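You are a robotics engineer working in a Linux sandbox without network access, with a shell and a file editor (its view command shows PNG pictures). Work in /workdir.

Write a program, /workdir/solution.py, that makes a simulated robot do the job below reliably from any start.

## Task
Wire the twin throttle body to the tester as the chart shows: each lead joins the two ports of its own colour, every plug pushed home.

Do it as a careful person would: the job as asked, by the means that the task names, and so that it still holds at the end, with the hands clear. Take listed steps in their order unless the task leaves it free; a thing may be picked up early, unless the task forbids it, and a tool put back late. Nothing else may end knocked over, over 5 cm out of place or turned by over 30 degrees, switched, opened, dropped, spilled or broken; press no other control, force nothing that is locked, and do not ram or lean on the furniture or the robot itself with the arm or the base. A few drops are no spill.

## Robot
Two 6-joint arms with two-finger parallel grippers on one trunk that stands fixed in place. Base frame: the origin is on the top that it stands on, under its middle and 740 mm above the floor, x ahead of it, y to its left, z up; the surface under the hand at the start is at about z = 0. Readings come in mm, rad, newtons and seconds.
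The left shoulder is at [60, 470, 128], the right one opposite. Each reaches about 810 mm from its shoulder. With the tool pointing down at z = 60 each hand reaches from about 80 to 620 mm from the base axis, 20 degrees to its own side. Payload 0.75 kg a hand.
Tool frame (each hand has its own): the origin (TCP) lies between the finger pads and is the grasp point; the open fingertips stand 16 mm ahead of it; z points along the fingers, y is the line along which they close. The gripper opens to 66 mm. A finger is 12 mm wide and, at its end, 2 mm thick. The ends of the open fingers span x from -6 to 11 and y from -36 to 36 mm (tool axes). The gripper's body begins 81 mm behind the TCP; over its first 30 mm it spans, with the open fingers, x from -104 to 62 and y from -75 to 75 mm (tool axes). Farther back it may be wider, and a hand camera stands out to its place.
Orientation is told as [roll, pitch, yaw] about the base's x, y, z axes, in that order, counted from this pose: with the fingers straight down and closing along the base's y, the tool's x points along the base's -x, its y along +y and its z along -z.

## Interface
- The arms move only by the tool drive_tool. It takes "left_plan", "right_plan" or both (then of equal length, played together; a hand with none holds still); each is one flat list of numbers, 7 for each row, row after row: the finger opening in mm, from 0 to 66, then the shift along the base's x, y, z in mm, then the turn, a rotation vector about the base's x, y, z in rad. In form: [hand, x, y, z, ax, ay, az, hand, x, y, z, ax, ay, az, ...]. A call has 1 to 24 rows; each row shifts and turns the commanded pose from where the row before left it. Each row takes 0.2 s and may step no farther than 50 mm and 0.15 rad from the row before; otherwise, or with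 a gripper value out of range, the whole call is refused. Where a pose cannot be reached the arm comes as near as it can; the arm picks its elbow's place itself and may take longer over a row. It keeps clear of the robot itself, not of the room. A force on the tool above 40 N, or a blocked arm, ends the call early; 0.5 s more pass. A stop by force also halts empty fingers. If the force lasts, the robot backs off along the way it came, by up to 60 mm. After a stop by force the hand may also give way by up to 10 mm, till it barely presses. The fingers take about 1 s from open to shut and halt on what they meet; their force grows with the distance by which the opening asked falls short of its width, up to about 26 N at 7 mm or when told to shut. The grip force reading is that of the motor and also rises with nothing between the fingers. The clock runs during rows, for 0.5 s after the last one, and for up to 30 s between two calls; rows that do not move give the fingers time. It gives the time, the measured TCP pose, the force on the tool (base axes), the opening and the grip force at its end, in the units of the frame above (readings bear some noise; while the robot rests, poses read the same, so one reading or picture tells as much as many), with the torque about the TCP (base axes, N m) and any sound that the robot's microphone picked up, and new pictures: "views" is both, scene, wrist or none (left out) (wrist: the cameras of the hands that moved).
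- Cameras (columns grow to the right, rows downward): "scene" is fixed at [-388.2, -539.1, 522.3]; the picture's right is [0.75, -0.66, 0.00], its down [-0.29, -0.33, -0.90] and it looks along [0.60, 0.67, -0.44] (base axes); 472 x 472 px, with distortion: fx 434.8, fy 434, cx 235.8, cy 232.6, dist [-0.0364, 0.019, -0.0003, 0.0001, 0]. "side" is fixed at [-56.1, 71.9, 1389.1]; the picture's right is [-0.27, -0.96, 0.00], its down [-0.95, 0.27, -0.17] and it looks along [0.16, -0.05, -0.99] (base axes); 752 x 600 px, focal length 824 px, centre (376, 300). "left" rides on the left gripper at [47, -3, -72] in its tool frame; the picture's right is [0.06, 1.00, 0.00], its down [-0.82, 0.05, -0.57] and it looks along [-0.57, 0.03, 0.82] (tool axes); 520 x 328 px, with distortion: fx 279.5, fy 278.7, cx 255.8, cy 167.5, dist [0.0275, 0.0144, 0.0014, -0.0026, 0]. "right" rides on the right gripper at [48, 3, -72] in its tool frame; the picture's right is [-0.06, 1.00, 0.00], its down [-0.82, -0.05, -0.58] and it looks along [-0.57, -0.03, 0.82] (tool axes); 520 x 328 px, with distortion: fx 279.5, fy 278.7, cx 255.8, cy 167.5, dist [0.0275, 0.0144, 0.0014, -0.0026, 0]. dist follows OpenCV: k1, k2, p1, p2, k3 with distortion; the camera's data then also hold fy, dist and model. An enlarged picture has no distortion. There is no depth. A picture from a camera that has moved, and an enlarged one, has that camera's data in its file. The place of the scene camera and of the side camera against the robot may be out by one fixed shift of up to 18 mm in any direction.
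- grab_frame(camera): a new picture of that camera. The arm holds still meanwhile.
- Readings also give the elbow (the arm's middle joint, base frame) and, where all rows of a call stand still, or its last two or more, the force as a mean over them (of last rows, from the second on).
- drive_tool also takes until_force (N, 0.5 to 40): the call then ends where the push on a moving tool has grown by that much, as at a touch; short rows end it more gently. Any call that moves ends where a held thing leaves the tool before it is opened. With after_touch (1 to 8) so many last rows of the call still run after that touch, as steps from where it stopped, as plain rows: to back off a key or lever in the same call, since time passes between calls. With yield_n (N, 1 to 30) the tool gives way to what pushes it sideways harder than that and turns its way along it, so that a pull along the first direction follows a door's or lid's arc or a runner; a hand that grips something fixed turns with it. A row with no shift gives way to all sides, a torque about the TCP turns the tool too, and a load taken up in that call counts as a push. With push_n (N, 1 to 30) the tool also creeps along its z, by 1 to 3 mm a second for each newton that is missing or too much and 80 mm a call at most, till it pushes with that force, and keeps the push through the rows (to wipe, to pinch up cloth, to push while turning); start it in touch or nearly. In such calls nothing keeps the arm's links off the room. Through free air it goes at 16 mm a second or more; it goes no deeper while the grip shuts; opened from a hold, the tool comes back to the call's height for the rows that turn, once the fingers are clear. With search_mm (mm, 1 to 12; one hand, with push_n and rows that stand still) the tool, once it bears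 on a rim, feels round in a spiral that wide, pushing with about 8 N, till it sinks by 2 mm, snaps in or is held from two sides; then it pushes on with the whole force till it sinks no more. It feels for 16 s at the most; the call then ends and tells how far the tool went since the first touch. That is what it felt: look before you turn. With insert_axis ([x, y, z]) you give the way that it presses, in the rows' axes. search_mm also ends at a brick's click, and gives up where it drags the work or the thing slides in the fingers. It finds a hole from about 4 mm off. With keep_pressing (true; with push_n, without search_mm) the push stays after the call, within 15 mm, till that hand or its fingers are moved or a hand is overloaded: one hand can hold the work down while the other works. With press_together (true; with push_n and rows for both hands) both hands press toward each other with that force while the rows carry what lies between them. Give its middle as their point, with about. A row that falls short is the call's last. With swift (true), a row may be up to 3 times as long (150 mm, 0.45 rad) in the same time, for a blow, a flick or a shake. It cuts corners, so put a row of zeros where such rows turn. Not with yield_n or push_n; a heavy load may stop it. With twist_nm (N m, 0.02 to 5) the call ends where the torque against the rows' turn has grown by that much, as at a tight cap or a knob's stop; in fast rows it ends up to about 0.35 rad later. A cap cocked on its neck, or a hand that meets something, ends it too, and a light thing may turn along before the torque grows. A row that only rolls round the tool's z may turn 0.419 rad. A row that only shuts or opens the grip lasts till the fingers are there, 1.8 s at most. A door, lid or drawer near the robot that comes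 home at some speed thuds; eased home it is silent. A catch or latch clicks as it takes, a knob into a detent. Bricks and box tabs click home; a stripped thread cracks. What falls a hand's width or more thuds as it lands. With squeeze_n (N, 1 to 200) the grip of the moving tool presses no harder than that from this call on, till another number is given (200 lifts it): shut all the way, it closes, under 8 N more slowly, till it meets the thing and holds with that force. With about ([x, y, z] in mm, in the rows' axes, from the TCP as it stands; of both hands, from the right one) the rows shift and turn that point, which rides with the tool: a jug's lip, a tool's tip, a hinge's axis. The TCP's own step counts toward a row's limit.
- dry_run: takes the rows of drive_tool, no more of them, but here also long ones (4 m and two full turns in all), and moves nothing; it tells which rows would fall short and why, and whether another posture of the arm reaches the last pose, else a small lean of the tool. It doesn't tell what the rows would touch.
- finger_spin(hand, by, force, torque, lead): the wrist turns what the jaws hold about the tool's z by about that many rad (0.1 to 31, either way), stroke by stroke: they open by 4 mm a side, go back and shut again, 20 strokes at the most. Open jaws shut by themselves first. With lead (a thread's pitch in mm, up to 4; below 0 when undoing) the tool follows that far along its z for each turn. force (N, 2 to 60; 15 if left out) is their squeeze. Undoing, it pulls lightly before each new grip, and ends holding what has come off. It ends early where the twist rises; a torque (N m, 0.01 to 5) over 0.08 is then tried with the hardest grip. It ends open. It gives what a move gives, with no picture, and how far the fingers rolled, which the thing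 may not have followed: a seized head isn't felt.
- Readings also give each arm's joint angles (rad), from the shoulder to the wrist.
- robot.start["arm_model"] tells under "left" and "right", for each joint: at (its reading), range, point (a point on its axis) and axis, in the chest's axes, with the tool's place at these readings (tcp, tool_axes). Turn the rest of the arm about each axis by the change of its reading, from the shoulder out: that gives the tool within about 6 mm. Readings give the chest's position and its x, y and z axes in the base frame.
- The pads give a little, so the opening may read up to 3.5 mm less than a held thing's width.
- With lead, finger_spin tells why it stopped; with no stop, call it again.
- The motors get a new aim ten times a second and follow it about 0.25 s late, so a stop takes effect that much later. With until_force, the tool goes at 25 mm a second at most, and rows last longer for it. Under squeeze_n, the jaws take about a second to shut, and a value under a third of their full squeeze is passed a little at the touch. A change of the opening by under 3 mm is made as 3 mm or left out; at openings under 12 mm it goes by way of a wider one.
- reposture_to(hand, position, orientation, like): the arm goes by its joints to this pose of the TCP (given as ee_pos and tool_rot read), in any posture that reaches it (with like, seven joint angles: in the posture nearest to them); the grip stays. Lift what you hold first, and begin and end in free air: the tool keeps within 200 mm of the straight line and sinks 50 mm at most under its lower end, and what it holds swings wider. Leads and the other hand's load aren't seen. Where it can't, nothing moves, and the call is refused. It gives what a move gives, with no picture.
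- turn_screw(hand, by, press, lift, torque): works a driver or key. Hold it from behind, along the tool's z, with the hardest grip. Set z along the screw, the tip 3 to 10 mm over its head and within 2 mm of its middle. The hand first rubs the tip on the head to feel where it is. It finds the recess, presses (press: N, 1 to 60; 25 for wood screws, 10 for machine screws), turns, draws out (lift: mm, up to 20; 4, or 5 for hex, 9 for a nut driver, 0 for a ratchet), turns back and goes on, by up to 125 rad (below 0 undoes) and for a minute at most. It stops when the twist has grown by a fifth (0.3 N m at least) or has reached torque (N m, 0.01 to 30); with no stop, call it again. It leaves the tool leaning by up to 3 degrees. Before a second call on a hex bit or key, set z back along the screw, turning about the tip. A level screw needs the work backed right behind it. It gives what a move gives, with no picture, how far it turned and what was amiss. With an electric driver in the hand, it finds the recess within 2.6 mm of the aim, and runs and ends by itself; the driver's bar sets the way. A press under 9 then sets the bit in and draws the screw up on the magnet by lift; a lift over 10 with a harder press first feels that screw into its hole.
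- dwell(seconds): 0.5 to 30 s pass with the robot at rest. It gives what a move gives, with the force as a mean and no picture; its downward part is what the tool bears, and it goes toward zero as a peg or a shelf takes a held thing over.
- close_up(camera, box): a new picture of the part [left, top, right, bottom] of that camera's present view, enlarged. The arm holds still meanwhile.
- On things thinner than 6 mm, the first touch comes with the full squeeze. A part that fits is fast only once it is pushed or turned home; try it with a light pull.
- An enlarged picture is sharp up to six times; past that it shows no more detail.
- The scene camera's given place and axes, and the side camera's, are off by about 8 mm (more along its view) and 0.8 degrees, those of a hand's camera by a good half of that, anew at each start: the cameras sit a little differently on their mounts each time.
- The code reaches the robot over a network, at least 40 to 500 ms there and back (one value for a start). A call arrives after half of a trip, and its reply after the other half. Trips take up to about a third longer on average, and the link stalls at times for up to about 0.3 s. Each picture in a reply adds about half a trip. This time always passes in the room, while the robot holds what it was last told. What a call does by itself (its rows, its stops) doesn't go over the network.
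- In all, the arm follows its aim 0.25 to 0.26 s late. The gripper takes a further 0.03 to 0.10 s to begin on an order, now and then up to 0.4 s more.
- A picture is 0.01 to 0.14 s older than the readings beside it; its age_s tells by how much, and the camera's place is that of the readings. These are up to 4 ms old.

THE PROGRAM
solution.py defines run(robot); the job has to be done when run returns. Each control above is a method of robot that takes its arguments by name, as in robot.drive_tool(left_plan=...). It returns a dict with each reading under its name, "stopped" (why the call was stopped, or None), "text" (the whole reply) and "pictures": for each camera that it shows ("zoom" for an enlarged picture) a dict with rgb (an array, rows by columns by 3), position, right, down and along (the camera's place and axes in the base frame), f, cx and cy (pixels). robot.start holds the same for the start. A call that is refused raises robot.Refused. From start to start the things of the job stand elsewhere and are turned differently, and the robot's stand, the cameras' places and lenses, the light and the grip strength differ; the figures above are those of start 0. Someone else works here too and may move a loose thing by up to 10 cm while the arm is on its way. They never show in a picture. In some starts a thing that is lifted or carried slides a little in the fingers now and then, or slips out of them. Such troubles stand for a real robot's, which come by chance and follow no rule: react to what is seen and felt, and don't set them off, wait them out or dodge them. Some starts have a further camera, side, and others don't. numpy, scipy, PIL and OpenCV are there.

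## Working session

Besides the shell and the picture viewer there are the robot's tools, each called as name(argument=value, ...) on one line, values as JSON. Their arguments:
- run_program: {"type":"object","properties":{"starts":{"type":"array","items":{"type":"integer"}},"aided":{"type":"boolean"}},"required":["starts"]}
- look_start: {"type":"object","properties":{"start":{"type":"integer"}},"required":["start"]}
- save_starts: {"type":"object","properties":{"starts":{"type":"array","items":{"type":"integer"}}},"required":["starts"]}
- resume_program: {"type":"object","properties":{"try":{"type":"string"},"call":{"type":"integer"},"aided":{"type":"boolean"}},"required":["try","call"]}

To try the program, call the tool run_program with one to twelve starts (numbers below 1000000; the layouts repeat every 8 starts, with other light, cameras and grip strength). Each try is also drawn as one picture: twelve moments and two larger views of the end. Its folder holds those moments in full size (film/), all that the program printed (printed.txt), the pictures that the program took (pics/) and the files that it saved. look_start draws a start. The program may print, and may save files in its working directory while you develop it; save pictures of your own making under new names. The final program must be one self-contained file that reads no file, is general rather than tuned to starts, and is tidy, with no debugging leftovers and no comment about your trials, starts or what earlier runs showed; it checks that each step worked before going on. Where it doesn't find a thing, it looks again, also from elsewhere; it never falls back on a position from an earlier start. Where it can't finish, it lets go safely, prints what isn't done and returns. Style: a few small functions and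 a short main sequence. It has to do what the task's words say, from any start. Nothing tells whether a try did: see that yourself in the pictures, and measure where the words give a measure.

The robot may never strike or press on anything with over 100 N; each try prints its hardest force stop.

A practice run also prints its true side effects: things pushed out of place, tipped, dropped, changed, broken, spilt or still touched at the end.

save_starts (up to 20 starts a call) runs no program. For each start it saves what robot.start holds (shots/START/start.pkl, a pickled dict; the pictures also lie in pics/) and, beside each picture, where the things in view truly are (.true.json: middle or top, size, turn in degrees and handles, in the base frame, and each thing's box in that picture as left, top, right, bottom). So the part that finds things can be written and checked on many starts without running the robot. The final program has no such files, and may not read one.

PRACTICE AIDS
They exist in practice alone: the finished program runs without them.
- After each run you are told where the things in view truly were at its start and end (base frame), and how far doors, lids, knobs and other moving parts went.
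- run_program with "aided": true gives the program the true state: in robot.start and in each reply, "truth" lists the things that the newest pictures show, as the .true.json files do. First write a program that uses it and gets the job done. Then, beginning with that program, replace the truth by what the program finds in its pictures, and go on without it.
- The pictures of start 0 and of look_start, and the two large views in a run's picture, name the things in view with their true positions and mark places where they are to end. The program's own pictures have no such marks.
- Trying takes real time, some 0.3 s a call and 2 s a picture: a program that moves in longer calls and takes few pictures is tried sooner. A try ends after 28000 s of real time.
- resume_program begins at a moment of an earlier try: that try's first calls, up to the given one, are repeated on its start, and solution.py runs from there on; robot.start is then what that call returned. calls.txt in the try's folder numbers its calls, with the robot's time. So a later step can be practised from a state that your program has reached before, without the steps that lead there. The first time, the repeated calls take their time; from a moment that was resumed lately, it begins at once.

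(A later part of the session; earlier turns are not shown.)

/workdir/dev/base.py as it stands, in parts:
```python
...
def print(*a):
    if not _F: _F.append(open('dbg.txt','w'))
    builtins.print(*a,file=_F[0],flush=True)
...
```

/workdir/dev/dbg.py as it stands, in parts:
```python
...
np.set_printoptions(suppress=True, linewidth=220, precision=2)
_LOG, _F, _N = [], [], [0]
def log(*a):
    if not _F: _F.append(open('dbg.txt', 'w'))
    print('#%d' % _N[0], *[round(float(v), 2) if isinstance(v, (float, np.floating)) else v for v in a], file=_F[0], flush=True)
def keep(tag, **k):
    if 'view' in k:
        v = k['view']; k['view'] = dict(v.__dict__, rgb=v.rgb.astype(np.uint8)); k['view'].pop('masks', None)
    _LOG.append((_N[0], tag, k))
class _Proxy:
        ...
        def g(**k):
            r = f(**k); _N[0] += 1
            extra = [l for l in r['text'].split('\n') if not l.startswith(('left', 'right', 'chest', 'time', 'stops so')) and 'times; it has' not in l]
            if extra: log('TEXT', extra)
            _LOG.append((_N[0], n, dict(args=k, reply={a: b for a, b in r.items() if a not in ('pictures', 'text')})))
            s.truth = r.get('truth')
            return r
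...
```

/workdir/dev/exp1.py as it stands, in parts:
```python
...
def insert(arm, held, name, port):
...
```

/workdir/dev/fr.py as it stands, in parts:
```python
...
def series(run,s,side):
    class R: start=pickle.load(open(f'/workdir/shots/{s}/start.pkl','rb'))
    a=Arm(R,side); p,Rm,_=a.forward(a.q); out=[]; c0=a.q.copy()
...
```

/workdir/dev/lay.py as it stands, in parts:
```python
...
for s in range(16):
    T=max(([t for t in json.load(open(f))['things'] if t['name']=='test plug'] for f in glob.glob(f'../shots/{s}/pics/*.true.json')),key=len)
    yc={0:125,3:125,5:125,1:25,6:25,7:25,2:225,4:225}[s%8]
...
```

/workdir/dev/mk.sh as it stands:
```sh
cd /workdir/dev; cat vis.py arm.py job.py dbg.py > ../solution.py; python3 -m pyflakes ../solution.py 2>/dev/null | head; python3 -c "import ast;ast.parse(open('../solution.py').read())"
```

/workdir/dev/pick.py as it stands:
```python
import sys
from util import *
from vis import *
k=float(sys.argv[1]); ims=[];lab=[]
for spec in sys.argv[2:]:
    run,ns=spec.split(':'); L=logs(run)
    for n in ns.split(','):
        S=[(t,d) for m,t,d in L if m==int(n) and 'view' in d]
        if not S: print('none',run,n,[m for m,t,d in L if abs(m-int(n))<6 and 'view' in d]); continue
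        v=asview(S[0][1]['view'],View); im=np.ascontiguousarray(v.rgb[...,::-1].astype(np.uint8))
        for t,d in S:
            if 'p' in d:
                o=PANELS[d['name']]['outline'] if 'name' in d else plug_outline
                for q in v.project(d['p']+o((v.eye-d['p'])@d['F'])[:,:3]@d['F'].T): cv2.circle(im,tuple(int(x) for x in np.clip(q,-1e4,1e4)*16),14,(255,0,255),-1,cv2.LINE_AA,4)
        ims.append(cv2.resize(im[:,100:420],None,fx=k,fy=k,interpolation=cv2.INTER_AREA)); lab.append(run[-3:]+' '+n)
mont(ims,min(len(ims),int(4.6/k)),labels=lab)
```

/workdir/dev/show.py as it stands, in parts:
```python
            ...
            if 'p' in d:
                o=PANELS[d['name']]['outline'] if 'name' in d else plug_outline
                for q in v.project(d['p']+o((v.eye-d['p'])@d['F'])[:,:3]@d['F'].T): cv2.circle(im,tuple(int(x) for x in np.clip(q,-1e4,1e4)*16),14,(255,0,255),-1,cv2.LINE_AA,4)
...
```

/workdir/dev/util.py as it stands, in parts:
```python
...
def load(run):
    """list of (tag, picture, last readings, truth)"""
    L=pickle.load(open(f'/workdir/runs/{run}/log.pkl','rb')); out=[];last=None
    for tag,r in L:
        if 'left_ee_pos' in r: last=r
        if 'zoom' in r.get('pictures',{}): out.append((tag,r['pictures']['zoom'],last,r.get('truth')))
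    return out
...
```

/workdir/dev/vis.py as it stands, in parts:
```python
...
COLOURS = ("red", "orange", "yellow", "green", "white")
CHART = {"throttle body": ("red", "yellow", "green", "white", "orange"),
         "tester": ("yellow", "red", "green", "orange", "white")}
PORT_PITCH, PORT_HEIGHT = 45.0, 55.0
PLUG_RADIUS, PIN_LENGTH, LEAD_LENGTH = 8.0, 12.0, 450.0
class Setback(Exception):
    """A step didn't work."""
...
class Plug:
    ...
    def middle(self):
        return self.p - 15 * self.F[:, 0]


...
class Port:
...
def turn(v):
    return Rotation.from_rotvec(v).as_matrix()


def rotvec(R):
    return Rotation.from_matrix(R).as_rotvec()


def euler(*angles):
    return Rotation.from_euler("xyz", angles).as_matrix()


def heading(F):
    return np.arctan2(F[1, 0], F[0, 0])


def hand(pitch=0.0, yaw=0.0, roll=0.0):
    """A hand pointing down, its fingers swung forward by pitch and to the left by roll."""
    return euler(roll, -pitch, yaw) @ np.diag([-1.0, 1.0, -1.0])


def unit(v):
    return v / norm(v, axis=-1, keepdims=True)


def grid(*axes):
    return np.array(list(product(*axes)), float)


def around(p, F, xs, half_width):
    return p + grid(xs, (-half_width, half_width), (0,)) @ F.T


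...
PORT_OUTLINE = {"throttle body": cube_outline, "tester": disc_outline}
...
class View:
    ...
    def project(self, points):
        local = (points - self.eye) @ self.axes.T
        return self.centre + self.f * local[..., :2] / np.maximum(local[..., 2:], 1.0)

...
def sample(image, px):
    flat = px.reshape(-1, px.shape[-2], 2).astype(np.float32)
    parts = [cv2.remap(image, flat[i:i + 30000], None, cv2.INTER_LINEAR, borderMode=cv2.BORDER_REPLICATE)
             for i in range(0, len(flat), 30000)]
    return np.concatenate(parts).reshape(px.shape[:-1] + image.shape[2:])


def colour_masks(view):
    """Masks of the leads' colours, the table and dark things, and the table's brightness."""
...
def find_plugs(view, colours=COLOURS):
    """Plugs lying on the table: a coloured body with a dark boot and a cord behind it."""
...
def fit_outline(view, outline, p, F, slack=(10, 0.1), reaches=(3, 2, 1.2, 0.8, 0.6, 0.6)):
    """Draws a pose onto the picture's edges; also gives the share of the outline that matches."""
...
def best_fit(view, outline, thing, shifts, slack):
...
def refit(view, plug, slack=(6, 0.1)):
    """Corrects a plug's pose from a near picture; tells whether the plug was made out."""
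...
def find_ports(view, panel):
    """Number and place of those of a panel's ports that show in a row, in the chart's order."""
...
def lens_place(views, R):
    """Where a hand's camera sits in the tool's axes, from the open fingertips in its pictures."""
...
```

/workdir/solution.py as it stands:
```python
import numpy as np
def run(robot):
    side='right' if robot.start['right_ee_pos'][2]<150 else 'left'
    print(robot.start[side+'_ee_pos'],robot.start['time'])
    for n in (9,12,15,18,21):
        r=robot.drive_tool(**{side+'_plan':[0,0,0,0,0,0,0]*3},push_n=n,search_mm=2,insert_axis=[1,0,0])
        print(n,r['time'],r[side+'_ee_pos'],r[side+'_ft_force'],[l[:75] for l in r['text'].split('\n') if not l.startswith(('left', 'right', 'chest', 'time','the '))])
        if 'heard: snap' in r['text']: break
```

```bash
cd /workdir/dev && cat > arm.py <<'EOF'


# ---------------------------------------------------------------- arms

JOINTS = [0, 1, 3, 4, 5, 6]
PLAY = np.array([4.5, 7.5, 5, 1, 0.5, 3]) / 1000      # how far friction holds each joint off its aim
DITHER = np.array([6, 11, 9, 3, 2, 6]) / 1000         # a swing of the aim that breaks this friction
STIFFNESS = np.array([75, 300, 290, 66, 150, 20])     # N m / rad
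HAND_LENGTH, WRIST_REACH = 200.0, 601.0


class Arm:
    """A soft arm: q are its joint readings, and its aim runs ahead of them by lead."""

    def __init__(self, robot, side):
        self.robot, self.side, self.sign = robot, side, 1 if side == "left" else -1
        model, chest = robot.start["arm_model"][side], np.array(robot.start["chest position"])
        self.zero, self.axes = np.array(model["at"])[JOINTS], unit(np.array(model["axis"])[JOINTS])
        self.pivots = np.array(model["point"])[JOINTS] + chest
        self.tool = np.array(model["tcp"]) + chest, turn(rotvec(np.array(model["tool_axes"]).T))
        self.offsets, self.lead = np.zeros(6), np.zeros(6)
        self.opening, self.held, self.snapped = 66, None, False
        self.read(robot.start)
        self.lens = View(robot.start["pictures"][side])
        self.lens.eye, self.lens.axes = (self.lens.eye - self.p) @ self.R, self.lens.axes @ self.R

    def forward(self, q):
        R, shift, axes, pivots = np.eye(3), np.zeros(3), [], []
        for axis, pivot, joint in zip(self.axes, self.pivots, turn(self.axes * (q - self.zero)[:, None])):
            axes.append(R @ axis)
            pivots.append(R @ pivot + shift)
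            R, shift = R @ joint, shift + R @ (pivot - joint @ pivot)
        p = R @ self.tool[0] + shift
        return p, R @ self.tool[1], np.c_[np.cross(axes, p - pivots), axes].T

    def inverse(self, p, R, q):
        for _ in range(40):
            p1, R1, J = self.forward(q)
            step = np.linalg.lstsq(J, np.r_[p - p1, rotvec(R @ R1.T)], rcond=None)[0]
            q = q + step / max(1, abs(step).max() / 0.3)
            if abs(step).max() < 1e-6:
                break
        return q

    def read(self, reply):
        p, angles, joints = (np.array(reply[f"{self.side}_{name}"]) for name in ("ee_pos", "tool_rot", "joint angles"))
        self.q = self.inverse(p, euler(*angles) @ hand(), joints[JOINTS])
        if abs(self.q - joints[JOINTS]).max() > 0.1:
            self.q = joints[JOINTS]
        self.p, self.R, self.J = self.forward(self.q + self.offsets)
        self.gap = reply[f"{self.side}_finger_gap"]
        self.snapped |= "snap" in reply["text"].partition("heard:")[2].partition("\n")[0]
        self.force = np.array(reply[f"{self.side}_ft_force"])  # DBG

    def wrist(self, p, R):
        return p - HAND_LENGTH * R[:, 2] - self.pivots[1]

    def reaches(self, p, R):
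        return norm(self.wrist(p, R)) < WRIST_REACH - 8

    def joints_for(self, p, R):
        wrist = self.wrist(np.array(p), R)
        q = self.inverse(p - unit(wrist) * max(norm(wrist) - WRIST_REACH, 0), R, self.zero) - self.offsets
        rolls = [roll for roll in q[5] % (2 * np.pi) - np.array([0, 2 * np.pi]) if abs(roll) < 3.35]
        q[5] = np.clip(min(rolls, key=lambda roll: abs(roll - self.q[5])), -3, 3)
        return q

    def drive(self, *aims, pace=45.0):
        """Leads the aim through these joint angles."""
        rows, last = [], self.q + self.lead
        for aim in aims:
            for stop in ((last + aim) / 2, aim) if abs(aim - last)[5] > 2 else (aim,):
                (p0, R0, _), (p1, R1, _) = self.forward(last), self.forward(stop)
                way, last = np.r_[p1 - p0, rotvec(R1 @ R0.T)], stop
                n = int(max(norm(way[:3]) / pace, norm(way[3:]) / 0.14)) + 1
                rows += [[self.opening, *(way / n)]] * n
        for i in range(0, len(rows), 24):
            reply = self.robot.drive_tool(**{self.side + "_plan": np.ravel(rows[i:i + 24]).tolist()})
            self.read(reply)
            if reply["stopped"]:
                self.lead = np.zeros(6)
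                raise Setback(reply["stopped"])
        self.lead = last - self.q

    def dither(self, aim):
        self.drive(*[aim + DITHER * size * (-1) ** i for i, size in enumerate(np.linspace(2, 0.6, 8))], aim)

    def move(self, p, R, within=np.inf, pace=30.0):
        """Goes to a pose through free air. What the aim leads by beyond the play is sag, and is kept up."""
        aim = self.joints_for(p, R)
        self.drive(aim + PLAY * np.sign(aim - self.q) * (abs(aim - self.q) > 0.001), pace=pace)
        self.lead = np.clip(self.lead, -PLAY, PLAY)
        for _ in range(3):
            if norm(self.p - p) > within:
                self.dither(aim)
                self.lead = self.lead / 2

    def grip(self, opening):
        self.opening, self.held = opening, None
        self.drive(*[self.q + self.lead] * 3)

    def look(self, points=None):
        """A picture from the hand, enlarged to these points."""
        box = [0, 0, *self.lens.size]
        if points is not None:
            px = self.lens.project((points - self.p) @ self.R)
            corner = np.clip(px.min(0), 0, self.lens.size - 40)
            box = [*corner, *np.clip(px.max(0), corner + 40, self.lens.size)]
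        view = View(self.robot.close_up(camera=self.side, box=[int(v) for v in box])["pictures"]["zoom"])
        view.eye, view.axes = self.p + self.R @ self.lens.eye, self.lens.axes @ self.R.T
        return view


LOOKOUTS = [(190, 330, 320, -0.15, -1.57), (190, 170, 260, 0.1, 0), (130, 210, 200, 0.2, -0.6), (200, 330, 260, 0, 0)]
SURVEY = [(170, 270, 300, -0.25, 0), (210, 70, 300, -0.25, 0), (200, 160, 280, 0.2, 0), (240, 40, 200, 0.5, 0),
          (170, 90, 150, 0.1, 0.3), (170, 230, 150, 0.1, -0.3), (240, 250, 200, 0.5, 0)]


def go_to(arm, x, y, z, pitch, yaw):
    """Takes the open hand to a pose that is given for the left arm and mirrored for the right."""
    arm.opening = 66
    p, R = np.array([x, y * arm.sign, z]), hand(pitch, yaw * arm.sign)
    if norm(arm.p - p) > 25:
        arm.move(p, R, pace=45)


# ---------------------------------------------------------------- finding the panels

@dataclass
class Sighting:
    arm: Arm
    q: tuple
    ray: np.ndarray
    landmark: tuple
    p: np.ndarray


def landmarks(view):
    found = {(panel, k): p for panel in CHART for k, p in find_ports(view, panel)}
    plugs = sorted((plug for plug in find_plugs(view) if plug.score > 0.85), key=lambda plug: plug.p[1])
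    for colour in COLOURS:
        pair = [plug for plug in plugs if plug.colour == colour]
        for k, plug in enumerate(pair if len(pair) == 2 else []):
            plug.p, plug.F, _ = fit_outline(view, plug_outline, plug.p, plug.F, (4, 0.05))
            found[colour, k] = plug.middle
    return found


def survey(arm, poses):
    shots, sightings = [], []
    for pose in poses:
        go_to(arm, *pose)
        shots.append((arm.look(), tuple(arm.q), arm.p, arm.R))
    eye = lens_place([shot[0] for shot in shots], arm.R)
    log('camera', eye - arm.lens.eye)  # DBG
    if norm(eye - arm.lens.eye) < 15:
        arm.lens.eye = eye
    for view, q, p, R in shots:
        view.eye = p + R @ arm.lens.eye
        sightings += [Sighting(arm, q, unit(at - view.eye) @ R, landmark, at) for landmark, at in landmarks(view).items()]
    go_to(arm, *LOOKOUTS[0])
    return sightings


def port_pose(x, y, yaw, number):
    F = euler(0, 0, yaw)
    return [x, y, PORT_HEIGHT] + F[:, 1] * PORT_PITCH * (2 - number), F


def adjust(arms, sightings):
    """The joints' offsets and the panels' places (x, y, yaw) with which all lines of sight meet."""
    plugs = {seen.landmark: seen.p[:2] for seen in sightings if seen.landmark[0] in COLOURS}
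    shots = {(seen.arm, seen.q) for seen in sightings}

    def misses(x):
        offsets, panels = dict(zip(arms, x[:12].reshape(2, 6))), dict(zip(CHART, x[12:18].reshape(2, 3)))
        at = {(name, k): port_pose(*panels[name], k)[0] for name in CHART for k in range(5)}
        at.update({name: np.r_[xy, PLUG_RADIUS] for name, xy in zip(plugs, x[18:].reshape(-1, 2))})
        poses, lines = {(arm, q): arm.forward(q + offsets[arm]) for arm, q in shots}, []
        for seen in sightings:
            p, R, _ = poses[seen.arm, seen.q]
            lines.append((at[seen.landmark] - p - R @ seen.arm.lens.eye, R @ seen.ray))
        return np.r_[np.cross(*np.swapaxes(lines, 0, 1)).ravel(), x[:12] / np.repeat([0.015, 0.04] * 2, 3)]

    middles = [np.median([seen.p * [1, 1, 0] + [0, PORT_PITCH * (seen.landmark[1] - 2), 0]
                          for seen in sightings if seen.landmark[0] == name], 0) for name in CHART]
    x = np.concatenate([np.zeros(12), *middles, *plugs.values()])
    for loss in ("soft_l1", "cauchy"):
        x = least_squares(misses, x, loss=loss, f_scale=2.0, x_scale="jac").x
    log('adjust', len(sightings), np.percentile(norm(misses(x)[:-12].reshape(-1, 3), axis=1), [50, 90, 100]), np.degrees(x[:12]), x[12:18] * [1, 1, 57.3, 1, 1, 57.3])  # DBG
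    return x[:12].reshape(2, 6), x[12:18].reshape(2, 3)


def locate_ports(arms):
    sightings = []
    for arm in arms:
        go_to(arm, *LOOKOUTS[0])
    for aside in (0, 80, 160):
        for arm in arms:
            sightings += survey(arm, np.add(SURVEY, [0, aside, 0, 0, 0]))
        if all(sum(seen.landmark[0] == name for seen in sightings) >= 6 for name in CHART):
            break
    else:
        raise Setback("the ports weren't found")
    offsets, panels = adjust(arms, sightings)
    for arm, arm.offsets in zip(arms, offsets):
        arm.grip(66)
    poses = {(name, colour): port_pose(*panel, k) for name, panel in zip(CHART, panels) for k, colour in enumerate(CHART[name])}
    return [Port(*names, p, F, arms[int(p[1] < 0)]) for names, (p, F) in poses.items()]
EOF
cat > job.py <<'EOF'


# ---------------------------------------------------------------- choosing what to do

HAND_OUTLINE = np.vstack([grid((-6 - 0.1 * s, 6 + 0.1 * s), (-16 - 0.42 * s, 16 + 0.42 * s), (16 - s,)) for s in (0, 20, 40, 55, 75, 97)]
                         + [grid((-104, -75, -45, 62), (-24, 24), (-81,))])
LEANS = grid((0, 0.12, 0.25, 0.37, 0.5), (-0.27, -0.13, 0, 0.13, 0.27))


def clearance(points, ports):
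    """Each point's distance from the panels, the plugs in them and the robot's mast."""
    boxes = [(ports[2].p, ports[2].F, (0, -115, -60), (110, 115, 30)), (ports[7].p, ports[7].F, (0, -128, -60), (120, 128, 53)),
             (np.zeros(3), np.eye(3), (-40, -35, 0), (35, 35, 500))]
    boxes += [(port.p, port.F, (-40, -8, -8), (0, 8, 8)) for port in ports if port.state != "empty"]
    return np.min([np.maximum(low - (points - p) @ F, (points - p) @ F - high).max(-1) for p, F, low, high in boxes], 0)


def loose_plugs(view, ports, colours=COLOURS):
    def in_the_open(plug):
        return clearance(plug.middle + np.outer(np.arange(0, 150, 4), unit(view.eye - plug.middle)), ports).min() > 2

    return [plug for plug in find_plugs(view, colours) if in_the_open(plug)]


def empty_ports(ports, colour):
    return [port for port in ports if port.colour == colour and port.state == "empty"]


def scan(arms, ports):
    """The loose plugs, clearest first. Looks from further places while some are missing."""
    views, seen = [], []
    for lookout in LOOKOUTS:
        for arm in arms:
            go_to(arm, *lookout)
        views += [arm.look() for arm in arms]
        seen += [plug for view in views[-2:] for plug in loose_plugs(view, ports)]
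        plugs = []
        for plug in sorted(seen, key=lambda plug: -plug.score):
            same = [other for other in plugs if other.colour == plug.colour]
            if len(same) < len(empty_ports(ports, plug.colour)) and all(norm(plug.middle - other.middle) > 18 for other in same):
                plugs.append(plug)
        log('scan', ' '.join('%s(%d,%d,%d)%.2f' % (g.colour[0], *g.middle[:2], np.degrees(heading(g.F)), g.score) for g in plugs))  # DBG
        if len(plugs) == sum(port.state == "empty" for port in ports):
            break
    for arm in arms:
        go_to(arm, *LOOKOUTS[0])
    for i, v in enumerate(views): keep('scan' if i < 2 else 'scan2', view=v)  # DBG
    return views, plugs


def covers(port, ports, spot):
    """How much a lead is in the way over a spot of the table when it hangs from this port."""
    half_span = sum(other.p - port.p for other in ports if other.colour == port.colour) @ port.F[:, 1] / 2
    u = np.linspace(0.05, 1, 30)
    bow = np.c_[-u * (28 + np.sqrt(max((LEAD_LENGTH / 2) ** 2 - half_span ** 2, 0))), half_span * u ** 2.3]
    gaps = norm(bow - ((spot - port.p) @ port.F)[:2], axis=1)
    return np.max(np.interp(u, (0.3, 0.6, 1), (2, 1, 0.5)) * np.exp(-(gaps / np.interp(u, (0.2, 0.5), (40, 22))) ** 2))


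def pair_up(plugs, ports, colour):
    """Gives a lead's left plug to its left port, and puts first the one that spreads the lead most."""
    ends, empty = [plug for plug in plugs if plug.colour == colour], empty_ports(ports, colour)
    left = sum(plug.F[:, 1] for plug in ends)
    jobs = list(zip(sorted(ends, key=lambda plug: -plug.middle @ left), sorted(empty, key=lambda port: -port.p[1])))
    if sum(port.p[1] - plug.p[1] for plug, port in jobs) < 0:
        jobs.reverse()
    return sorted(jobs, key=lambda job: job[1].tries // 3)


def next_job(plugs, ports):
    """A plug and its port, such that begun leads get finished and few plugs get covered."""
    def cost(first, second):
        covered = sum(covers(port, ports, plug.middle) for _, port in first for plug, _ in second)
        return covered + 10 * len(first) + 20 * (first[0][1].tries // 3)

    leads = [jobs for jobs in (pair_up(plugs, ports, colour) for colour in COLOURS) if jobs]
    if not leads:
        raise Setback("no loose plug is in view")
    costs = np.array([[cost(first, second) for second in leads] for first in leads])
    order = min(permutations(range(len(leads))), key=lambda order: np.triu(costs[np.ix_(order, order)], 1).sum())
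    log('order', [leads[i][0][0].colour for i in order])  # DBG
    return leads[order[0]][0]


def grasp_point(plug, R, back=0.0):
    return plug.p - 20 * plug.F[:, 0] - (11.5 + back) * R[:, 2]


def grasp_lean(arm, plug, ports):
    """Pitch and roll with which the hand reaches a plug and keeps off what stands near, if any."""
    costs = {}
    for pitch, roll in LEANS:
        R = hand(pitch, heading(plug.F), roll)
        if arm.reaches(grasp_point(plug, R, 25), R):
            room = clearance(grasp_point(plug, R) + HAND_OUTLINE @ R.T, ports).min()
            costs[pitch, roll] = max(10 - room, 0) + 10 * abs(pitch - 0.25) + 25 * abs(roll)
    return min(costs, key=costs.get, default=None)


def serves(arm, port):
    return port.p[1] * arm.sign > -90


def free_spot(views, plugs, ports, near, y_limits):
    """A bare place on the table, away from the other plugs and from under the hanging leads."""
    spots = grid(range(130, 221, 10), range(*y_limits, 10), (PLUG_RADIUS,))
    patch = grid(range(-20, 41, 4), range(-24, 25, 4), (0,))
    bare = np.mean([sample(colour_masks(view)[0]["table"], view.project(spots[:, None] + patch)).mean(1) for view in views[:2]], 0)
    crowded = [sum(covers(port, ports, spot + [ahead, 0, 0]) for port in ports if port.state != "empty" for ahead in (0, 25))
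               + sum(3 * np.exp(-(norm(plug.middle - spot) / 40) ** 2) for plug in plugs) for spot in spots]
    return spots[np.argmin(crowded - 5 * bare + norm(spots - near, axis=1) / 300)]


# ---------------------------------------------------------------- handling a plug

def sight(arm, plug, ports):
    """Finds the plug anew from close above."""
    pitch, roll = grasp_lean(arm, plug, ports) or (0.25, 0)
    R = hand(pitch, heading(plug.F), roll)
    arm.opening = 50
    arm.move(grasp_point(plug, R, 90), R, pace=45)
    view = arm.look(around(plug.middle, plug.F, (-70, 70), 70))
    keep('gaze', view=view)  # DBG
    near = [other for other in loose_plugs(view, ports, [plug.colour]) if norm(other.middle - plug.middle) < 55]
    log('gaze', plug.middle, [(g.middle, round(float(g.score), 2)) for g in near])  # DBG
    if not near:
        raise Setback(f"the {plug.colour} plug isn't where it was seen")
    plug = max(near, key=lambda other: other.score - norm(other.middle - plug.middle) / 100)
    refit(view, plug, (3, 0.05))
    return plug


def take(arm, plug, ports):
    """Goes down with shut fingers, which part any cords as they open, and grips the plug's body."""
    lean = grasp_lean(arm, plug, ports)
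    if not lean:
        raise Setback(f"the {plug.colour} plug is out of reach")
    for back, within, opening in ((70, 4, 0), (25, 2, 28), (12, 2, 28), (0, 1.2, 28)):
        R = hand(lean[0], heading(plug.F), lean[1])
        arm.move(grasp_point(plug, R, back), R, within, pace=20)
        if opening != arm.opening:
            arm.grip(opening)
        seen = opening and refit(arm.look(around(plug.p, plug.F, (-55, 20), 22)), plug)
        log('take', back, plug.p, np.degrees([heading(plug.F), plug.F[2, 0]]), plug.score, 'lean', np.array(lean), 'miss', arm.p - grasp_point(plug, R, back), arm.force)  # DBG
    if not seen:
        raise Setback(f"the {plug.colour} plug isn't between the fingers")
    arm.grip(0)
    log('gap', arm.gap)  # DBG
    arm.held = Plug(plug.colour, (plug.p - arm.p) @ arm.R * [1, 0, 1], arm.R.T @ plug.F)
    if not 12 < arm.gap < 17:
        arm.grip(28)
        raise Setback(f"the fingers missed the {plug.colour} plug's body")


def pick(arm, plug, ports):
    """Takes a plug from the table, drawing it back from under any cord before lifting it."""
    plug = sight(arm, plug, ports)
    take(arm, plug, ports)
    arm.move(arm.p - plug.F[:, 0] * [30, 30, 0] + [0, 0, 6], arm.R, pace=15)
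    arm.move(arm.p - 80 * arm.R[:, 2], arm.R, pace=20)
    arm.move([min(arm.p[0], ports[7].p[0] - 65), *arm.p[1:]], arm.R)
    see_held(arm)


def held_plug(arm):
    return Plug(arm.held.colour, arm.p + arm.R @ arm.held.p, arm.R @ arm.held.F)


def see_held(arm, also=np.empty((0, 3))):
    """Checks how the plug sits in the fingers."""
    plug = held_plug(arm)
    view = arm.look(np.r_[around(plug.p, plug.F, (-48, 20), 14), also])
    if arm.gap < 12 or not refit(view, plug, (4, 0.15)):
        raise Setback(f"the {plug.colour} plug has slipped")
    arm.held = Plug(plug.colour, (plug.p - arm.p) @ arm.R, arm.R.T @ plug.F)
    log('held', arm.held.p, arm.held.F[:, 0] * 57.3, plug.score, arm.gap)  # DBG
    return view


def see_port(arm, port, doubt=1):
    """Corrects the port's place from a picture that shows it with the held plug."""
    view = see_held(arm, around(port.p + [0, 0, 18], port.F, (15,), 20))
    steps = (0,) if doubt < 2 else (-doubt, 0, doubt)
    p, _, match = best_fit(view, PORT_OUTLINE[port.panel], port, grid((0,), steps, steps), (doubt, 0.02))
    keep('port', view=view, p=p, F=_, name=port.panel)  # DBG
    log('port', p - port.p, match, 'plug at', (held_plug(arm).p - p) @ port.F, 'F', arm.force)  # DBG
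    if match > 0.6:
        port.p = p


def carry_pose(arm, p, F):
    """The hand's pose that brings the held plug to this pose. Past the middle, the hand leans home."""
    axis = arm.held.F[:, 0]
    side = unit(np.array([0, 1, 0]) - axis[1] * axis)
    roll = arm.sign * np.interp(p[1] * arm.sign, (-110, -20), (-0.3, 0))
    R = F @ euler(roll, 0, 0) @ np.array([axis, side, np.cross(axis, side)])
    return p - R @ arm.held.p, R


def offer(arm, port, offset, **how):
    p, R = carry_pose(arm, port.p, port.F)
    arm.move(p + port.F @ offset, R, **how)


def depth(plug, port):
    return (plug.p - port.p) @ port.F[:, 0]


def pressing(arm, port, force, rise=0.0):
    """The aim at which the soft joints press the plug along the port's axis with this force."""
    push = force * port.F[:, 0]
    torques = arm.J.T @ np.r_[push, np.cross(arm.R @ arm.held.p, push)] / 1000
    p, R = carry_pose(arm, port.p, port.F)
    return arm.joints_for(p + port.F @ [max(depth(held_plug(arm), port), -PIN_LENGTH), 0, rise], R) + torques / STIFFNESS


def enter(arm, port):
    """Lines the pin up by sight and feels it into the hole."""
    offer(arm, port, [-45, 0, 40])
    offer(arm, port, [-32, 0, -2], within=2, pace=15)
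    see_port(arm, port, doubt=4)
    for rise in (0, 0, 1.2, -1.2, 2.2, -2.2):
        for gap, doubt in ((23, 3), (15, 1)):
            offer(arm, port, [-gap, 0, rise], within=1.2, pace=15)
            see_port(arm, port, doubt)
        for force in (0.5, 4, 9):
            arm.dither(pressing(arm, port, force, rise))
            log('feel', force, (held_plug(arm).p - port.p) @ port.F, arm.force)  # DBG
        see_held(arm)
        log('ENTER', rise, (held_plug(arm).p - port.p) @ port.F)  # DBG
        if depth(held_plug(arm), port) > 3 - PIN_LENGTH:
            return
    raise Setback(f"the {port.colour} pin didn't find its hole")


def push_home(arm, port):
    """Pushes ever harder till the plug snaps in, and lets go of it."""
    arm.snapped = False
    _N[1] += 1  # DBG
    if _N[1] % 2:  # DBG
        for force in (12, 15, 18, 21):  # DBG
            arm.read(arm.robot.drive_tool(**{arm.side + '_plan': [0] * 21}, push_n=force, search_mm=2, insert_axis=port.F[:, 0].tolist()))  # DBG
            arm.lead = np.zeros(6) if _LOG[-1][2]['reply']['stopped'] else arm.J.T @ np.r_[-arm.force / 1000, 0, 0, 0] / STIFFNESS  # DBG
            log('spush', force, (held_plug(arm).p - port.p) @ port.F, arm.force, arm.snapped)  # DBG
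            if arm.snapped: break  # DBG
    for force in range(12, 37, 3):
        if arm.snapped or depth(held_plug(arm), port) > 5:
            break
        with suppress(Setback):
            arm.dither(pressing(arm, port, min(force, 15)))
            arm.drive(*[pressing(arm, port, force)] * 2)
        log('push', force, (held_plug(arm).p - port.p) @ port.F, arm.force, arm.snapped)  # DBG
    arm.drive(pressing(arm, port, 0))
    arm.grip(26)
    log('PUSHED', port.panel, port.colour, arm.side, port.p[1], arm.snapped)  # DBG
    port.state = "seated"


def inspect(port):
    """Looks whether a plug is in the port, and how far it stands off the port's face."""
    plug, R = Plug(port.colour, port.p, port.F), hand(0.25, heading(port.F))
    port.arm.opening = 26
    port.arm.move(grasp_point(plug, R, 45), R)
    view = port.arm.look(around(port.p, port.F, (-55, 40), 22))
    seen = refit(view, plug)
    face, _, match = best_fit(view, PORT_OUTLINE[port.panel], Plug(port.colour, plug.p, port.F), grid((0, 3, 6, 9), (0,), (0,)), (2, 0.02))
    keep('port', view=view, p=face, F=_, name=port.panel)  # DBG
    gap = np.linalg.lstsq(np.c_[port.F[:, 0], view.eye - face], view.eye - plug.p, rcond=None)[0][0]
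    log('inspect', port.panel, port.colour, (plug.p - port.p) @ port.F, (plug.p - face) @ port.F, 'gap', gap, plug.score, match)  # DBG
    port.state = "empty" if not seen else "home" if gap < 2.5 else "seated"


def set_down(arm, spot):
    plug = Plug(arm.held.colour, spot + [15, 0, 0], np.eye(3))
    log('spot', spot)  # DBG
    for height in (80, 4):
        arm.move(*carry_pose(arm, plug.p + [0, 0, height], plug.F), pace=25)
    arm.grip(28)
    return plug


def withdraw(arm):
    """Lets go and takes the hand up and out of the way."""
    for _ in range(3):
        with suppress(Setback):
            if arm.held:
                arm.grip(28)
            if arm.p[2] < 110:
                arm.move(arm.p - arm.R[:, 2] * (130 - arm.p[2]), arm.R)
            go_to(arm, *LOOKOUTS[0])
            return


# ---------------------------------------------------------------- the job

def plug_in(arms, ports):
    """Brings one more plug to its port, by way of the table if no arm reaches both."""
    views, plugs = scan(arms, ports)
    plug, port = next_job(plugs, ports)
    plugs.remove(plug)
    port.tries += 1
    arm = port.arm if grasp_lean(port.arm, plug, ports) else arms[1 - arms.index(port.arm)]
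    log('JOB', plug.colour, plug.middle, port.panel, port.p[1], arm.side)  # DBG
    try:
        pick(arm, plug, ports)
        if not serves(arm, port):
            plug = set_down(arm, free_spot(views, plugs, ports, port.p * [0.65, 0, 0], (-110, 111)))
            withdraw(arm)
            arm = port.arm
            pick(arm, plug, ports)
        enter(arm, port)
        push_home(arm, port)
    finally:
        if arm.held and arm.gap > 2:
            arm.move([min(arm.p[0], port.p[0] - 65), *arm.p[1:]], arm.R, pace=15)
            set_down(arm, free_spot(views, plugs, ports, arm.p, (int(arm.p[1]) - 60, int(arm.p[1]) + 61)))
    if arm is not port.arm:
        withdraw(arm)
    inspect(port)


def push_again(port, ports):
    port.tries += 1
    log('JOB again', port.colour, port.panel)  # DBG
    take(port.arm, Plug(port.colour, port.p - 5 * port.F[:, 0], port.F), ports)
    see_port(port.arm, port)
    push_home(port.arm, port)
    inspect(port)


def all_home(arms, ports):
    """When every plug has gone in, looks at each once more."""
    for arm in arms:
        if all(port.state == "home" for port in ports):
            for port in ports:
                if port.arm is arm:
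                    inspect(port)
            withdraw(arm)
    return all(port.state == "home" for port in ports)


def run(robot):
    arms = [Arm(robot, "left"), Arm(robot, "right")]
    ports = []
    for _ in range(24):
        try:
            ports = ports or locate_ports(arms)
            if all_home(arms, ports):
                scan(arms, ports)  # DBG
                print("All ten plugs are home.")
                return
            seated = [port for port in ports if port.state == "seated" and port.tries < 6]
            if seated:
                push_again(seated[0], ports)
            else:
                plug_in(arms, ports)
        except (Setback, robot.Refused) as trouble:
            log('SETBACK', trouble)  # DBG
            print("Trying again:", trouble)
        for arm in arms:
            withdraw(arm)
    print("Not done:", ", ".join(f"{port.colour} at the {port.panel}" for port in ports if port.state != "home") or "anything")
EOF
sed -i 's/_LOG, _F, _N = \[\], \[\], \[0\]/_LOG, _F, _N = [], [], [0, 0]/' dbg.py
sed -i "s/PANELS\[d\['name'\]\]\['outline'\]/PORT_OUTLINE[d['name']]/" show.py pick.py
cat > plan_test.py <<'EOF'
import sys,pickle,json,glob; sys.path.insert(0,'/workdir')
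import solution as S
from solution import *
S.log=lambda *a: None
for s in range(8):
    class R: start=pickle.load(open(f'/workdir/shots/{s}/start.pkl','rb'))
    arms=[Arm(R,'left'),Arm(R,'right')]
    T=max(([t for t in json.load(open(f))['things'] if t['name']=='test plug'] for f in glob.glob(f'../shots/{s}/pics/*.true.json')),key=len)
    plugs=[]
    for i,t in enumerate(T):
        F=euler(0,0,np.radians((t['yaw']+180)%180-90)); plugs.append(Plug(['red','yellow','green','white','orange'][i//2],np.array(t['centre'])+15*F[:,0],F))
    yc={0:125,3:125,5:125,1:25,6:25,7:25,2:225,4:225}[s]
    ports=[Port(n,c,np.array([285,yc-300*j+45*(2-k),55.]),np.eye(3),arms[int(yc-300*j+45*(2-k)<0)]) for j,n in enumerate(CHART) for k,c in enumerate(CHART[n])]
    out=[]
    while plugs:
        plug,port=next_job(plugs,ports); plugs.remove(plug)
        arm = port.arm if grasp_lean(port.arm, plug, ports) else arms[1 - arms.index(port.arm)]
        c=sum(covers(q,ports,plug.middle) for q in ports if q.state!='empty' and q.colour!=port.colour)
        out.append('%s%d>%d%s%s(%.1f)'%(plug.colour[0],plug.p[1],port.p[1],arm.side[0].upper(),'' if serves(arm,port) else '*',c)); port.state='home'
    print(s,' '.join(out))
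print(R.start.keys())
EOF
sh mk.sh; python3 plan_test.py
```

```text
0 o76>-220R(0.0) o113>35L(0.0) y-108>170L(0.0) y-143>-85R(0.1) w-129>80L(0.6) w-173>-265R(0.2) g182>-175R(0.6) g226>125L(0.0) r278>-130L*(0.0) r314>215L(0.0)
1 w-267>-20R(0.0) w-313>-365R(0.0) g-49>-275R(1.2) g-10>25L(0.5) o-167>-320R(0.0) o-111>-65R(0.1) r115>-230R(0.0) r156>115L(0.0) y-200>70R(0.8) y-230>-185R(1.1)
2 o45>-120R(0.0) o90>135L(0.0) y4>270L(0.0) y-31>15L(0.0) r253>-30L(1.7) r296>315L(1.3) g156>-75R(0.9) g195>225L(0.1) w-124>180L(0.2) w-168>-165R(0.0)
3 o-78>35L(0.0) o-122>-220R(0.0) r194>-130L*(0.0) r232>215L(0.0) y-89>170L(0.2) y-133>-85R(0.1) g83>-175R(0.3) g127>125L(0.8) w-171>80R(0.2) w-214>-265R(0.0)
4 r254>-30L(0.0) r298>315L(0.0) g161>-75R(0.0) g203>225L(0.0) w-152>180L(0.0) w-196>-165R(0.0) o28>-120R(0.1) o63>135L(0.0) y102>270L(1.5) y74>15L(1.4)
5 y-75>170L(0.0) y-113>-85R(0.0) g60>-175R(0.0) g100>125L(0.1) w-176>80R(0.0) w-214>-265R(0.0) o-39>-220R(0.3) o-3>35L(0.1) r273>-130L*(0.0) r316>215L(0.0)
6 o-184>-320R(0.0) o-139>-65R(0.0) r62>-230R(0.0) r103>115L(0.0) y-203>70R(0.1) y-243>-185R(0.1) g-42>-275R(1.3) g-11>25L(0.1) w-277>-20R(0.1) w-321>-365R(0.0)
7 w-310>-20R(0.0) w-340>-365R(0.0) o-177>-320R(0.0) o-134>-65R(0.0) y-127>70L(1.4) y-183>-185R(0.3) g-29>-275R(0.9) g10>25L(0.2) r102>-230R(0.8) r144>115L(0.0)
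dict_keys(['stopped', 'text', 'time', 'left_ee_pos', 'left_tool_rot', 'left_ft_force', 'left_ft_torque', 'left_finger_gap', 'left_finger_force', 'left_joint angles', 'left_elbow', 'right_ee_pos', 'right_tool_rot', 'right_ft_force', 'right_ft_torque', 'right_finger_gap', 'right_finger_force', 'right_joint angles', 'right_elbow', 'chest position', 'chest axes', 'pictures', 'arm_model'])
```

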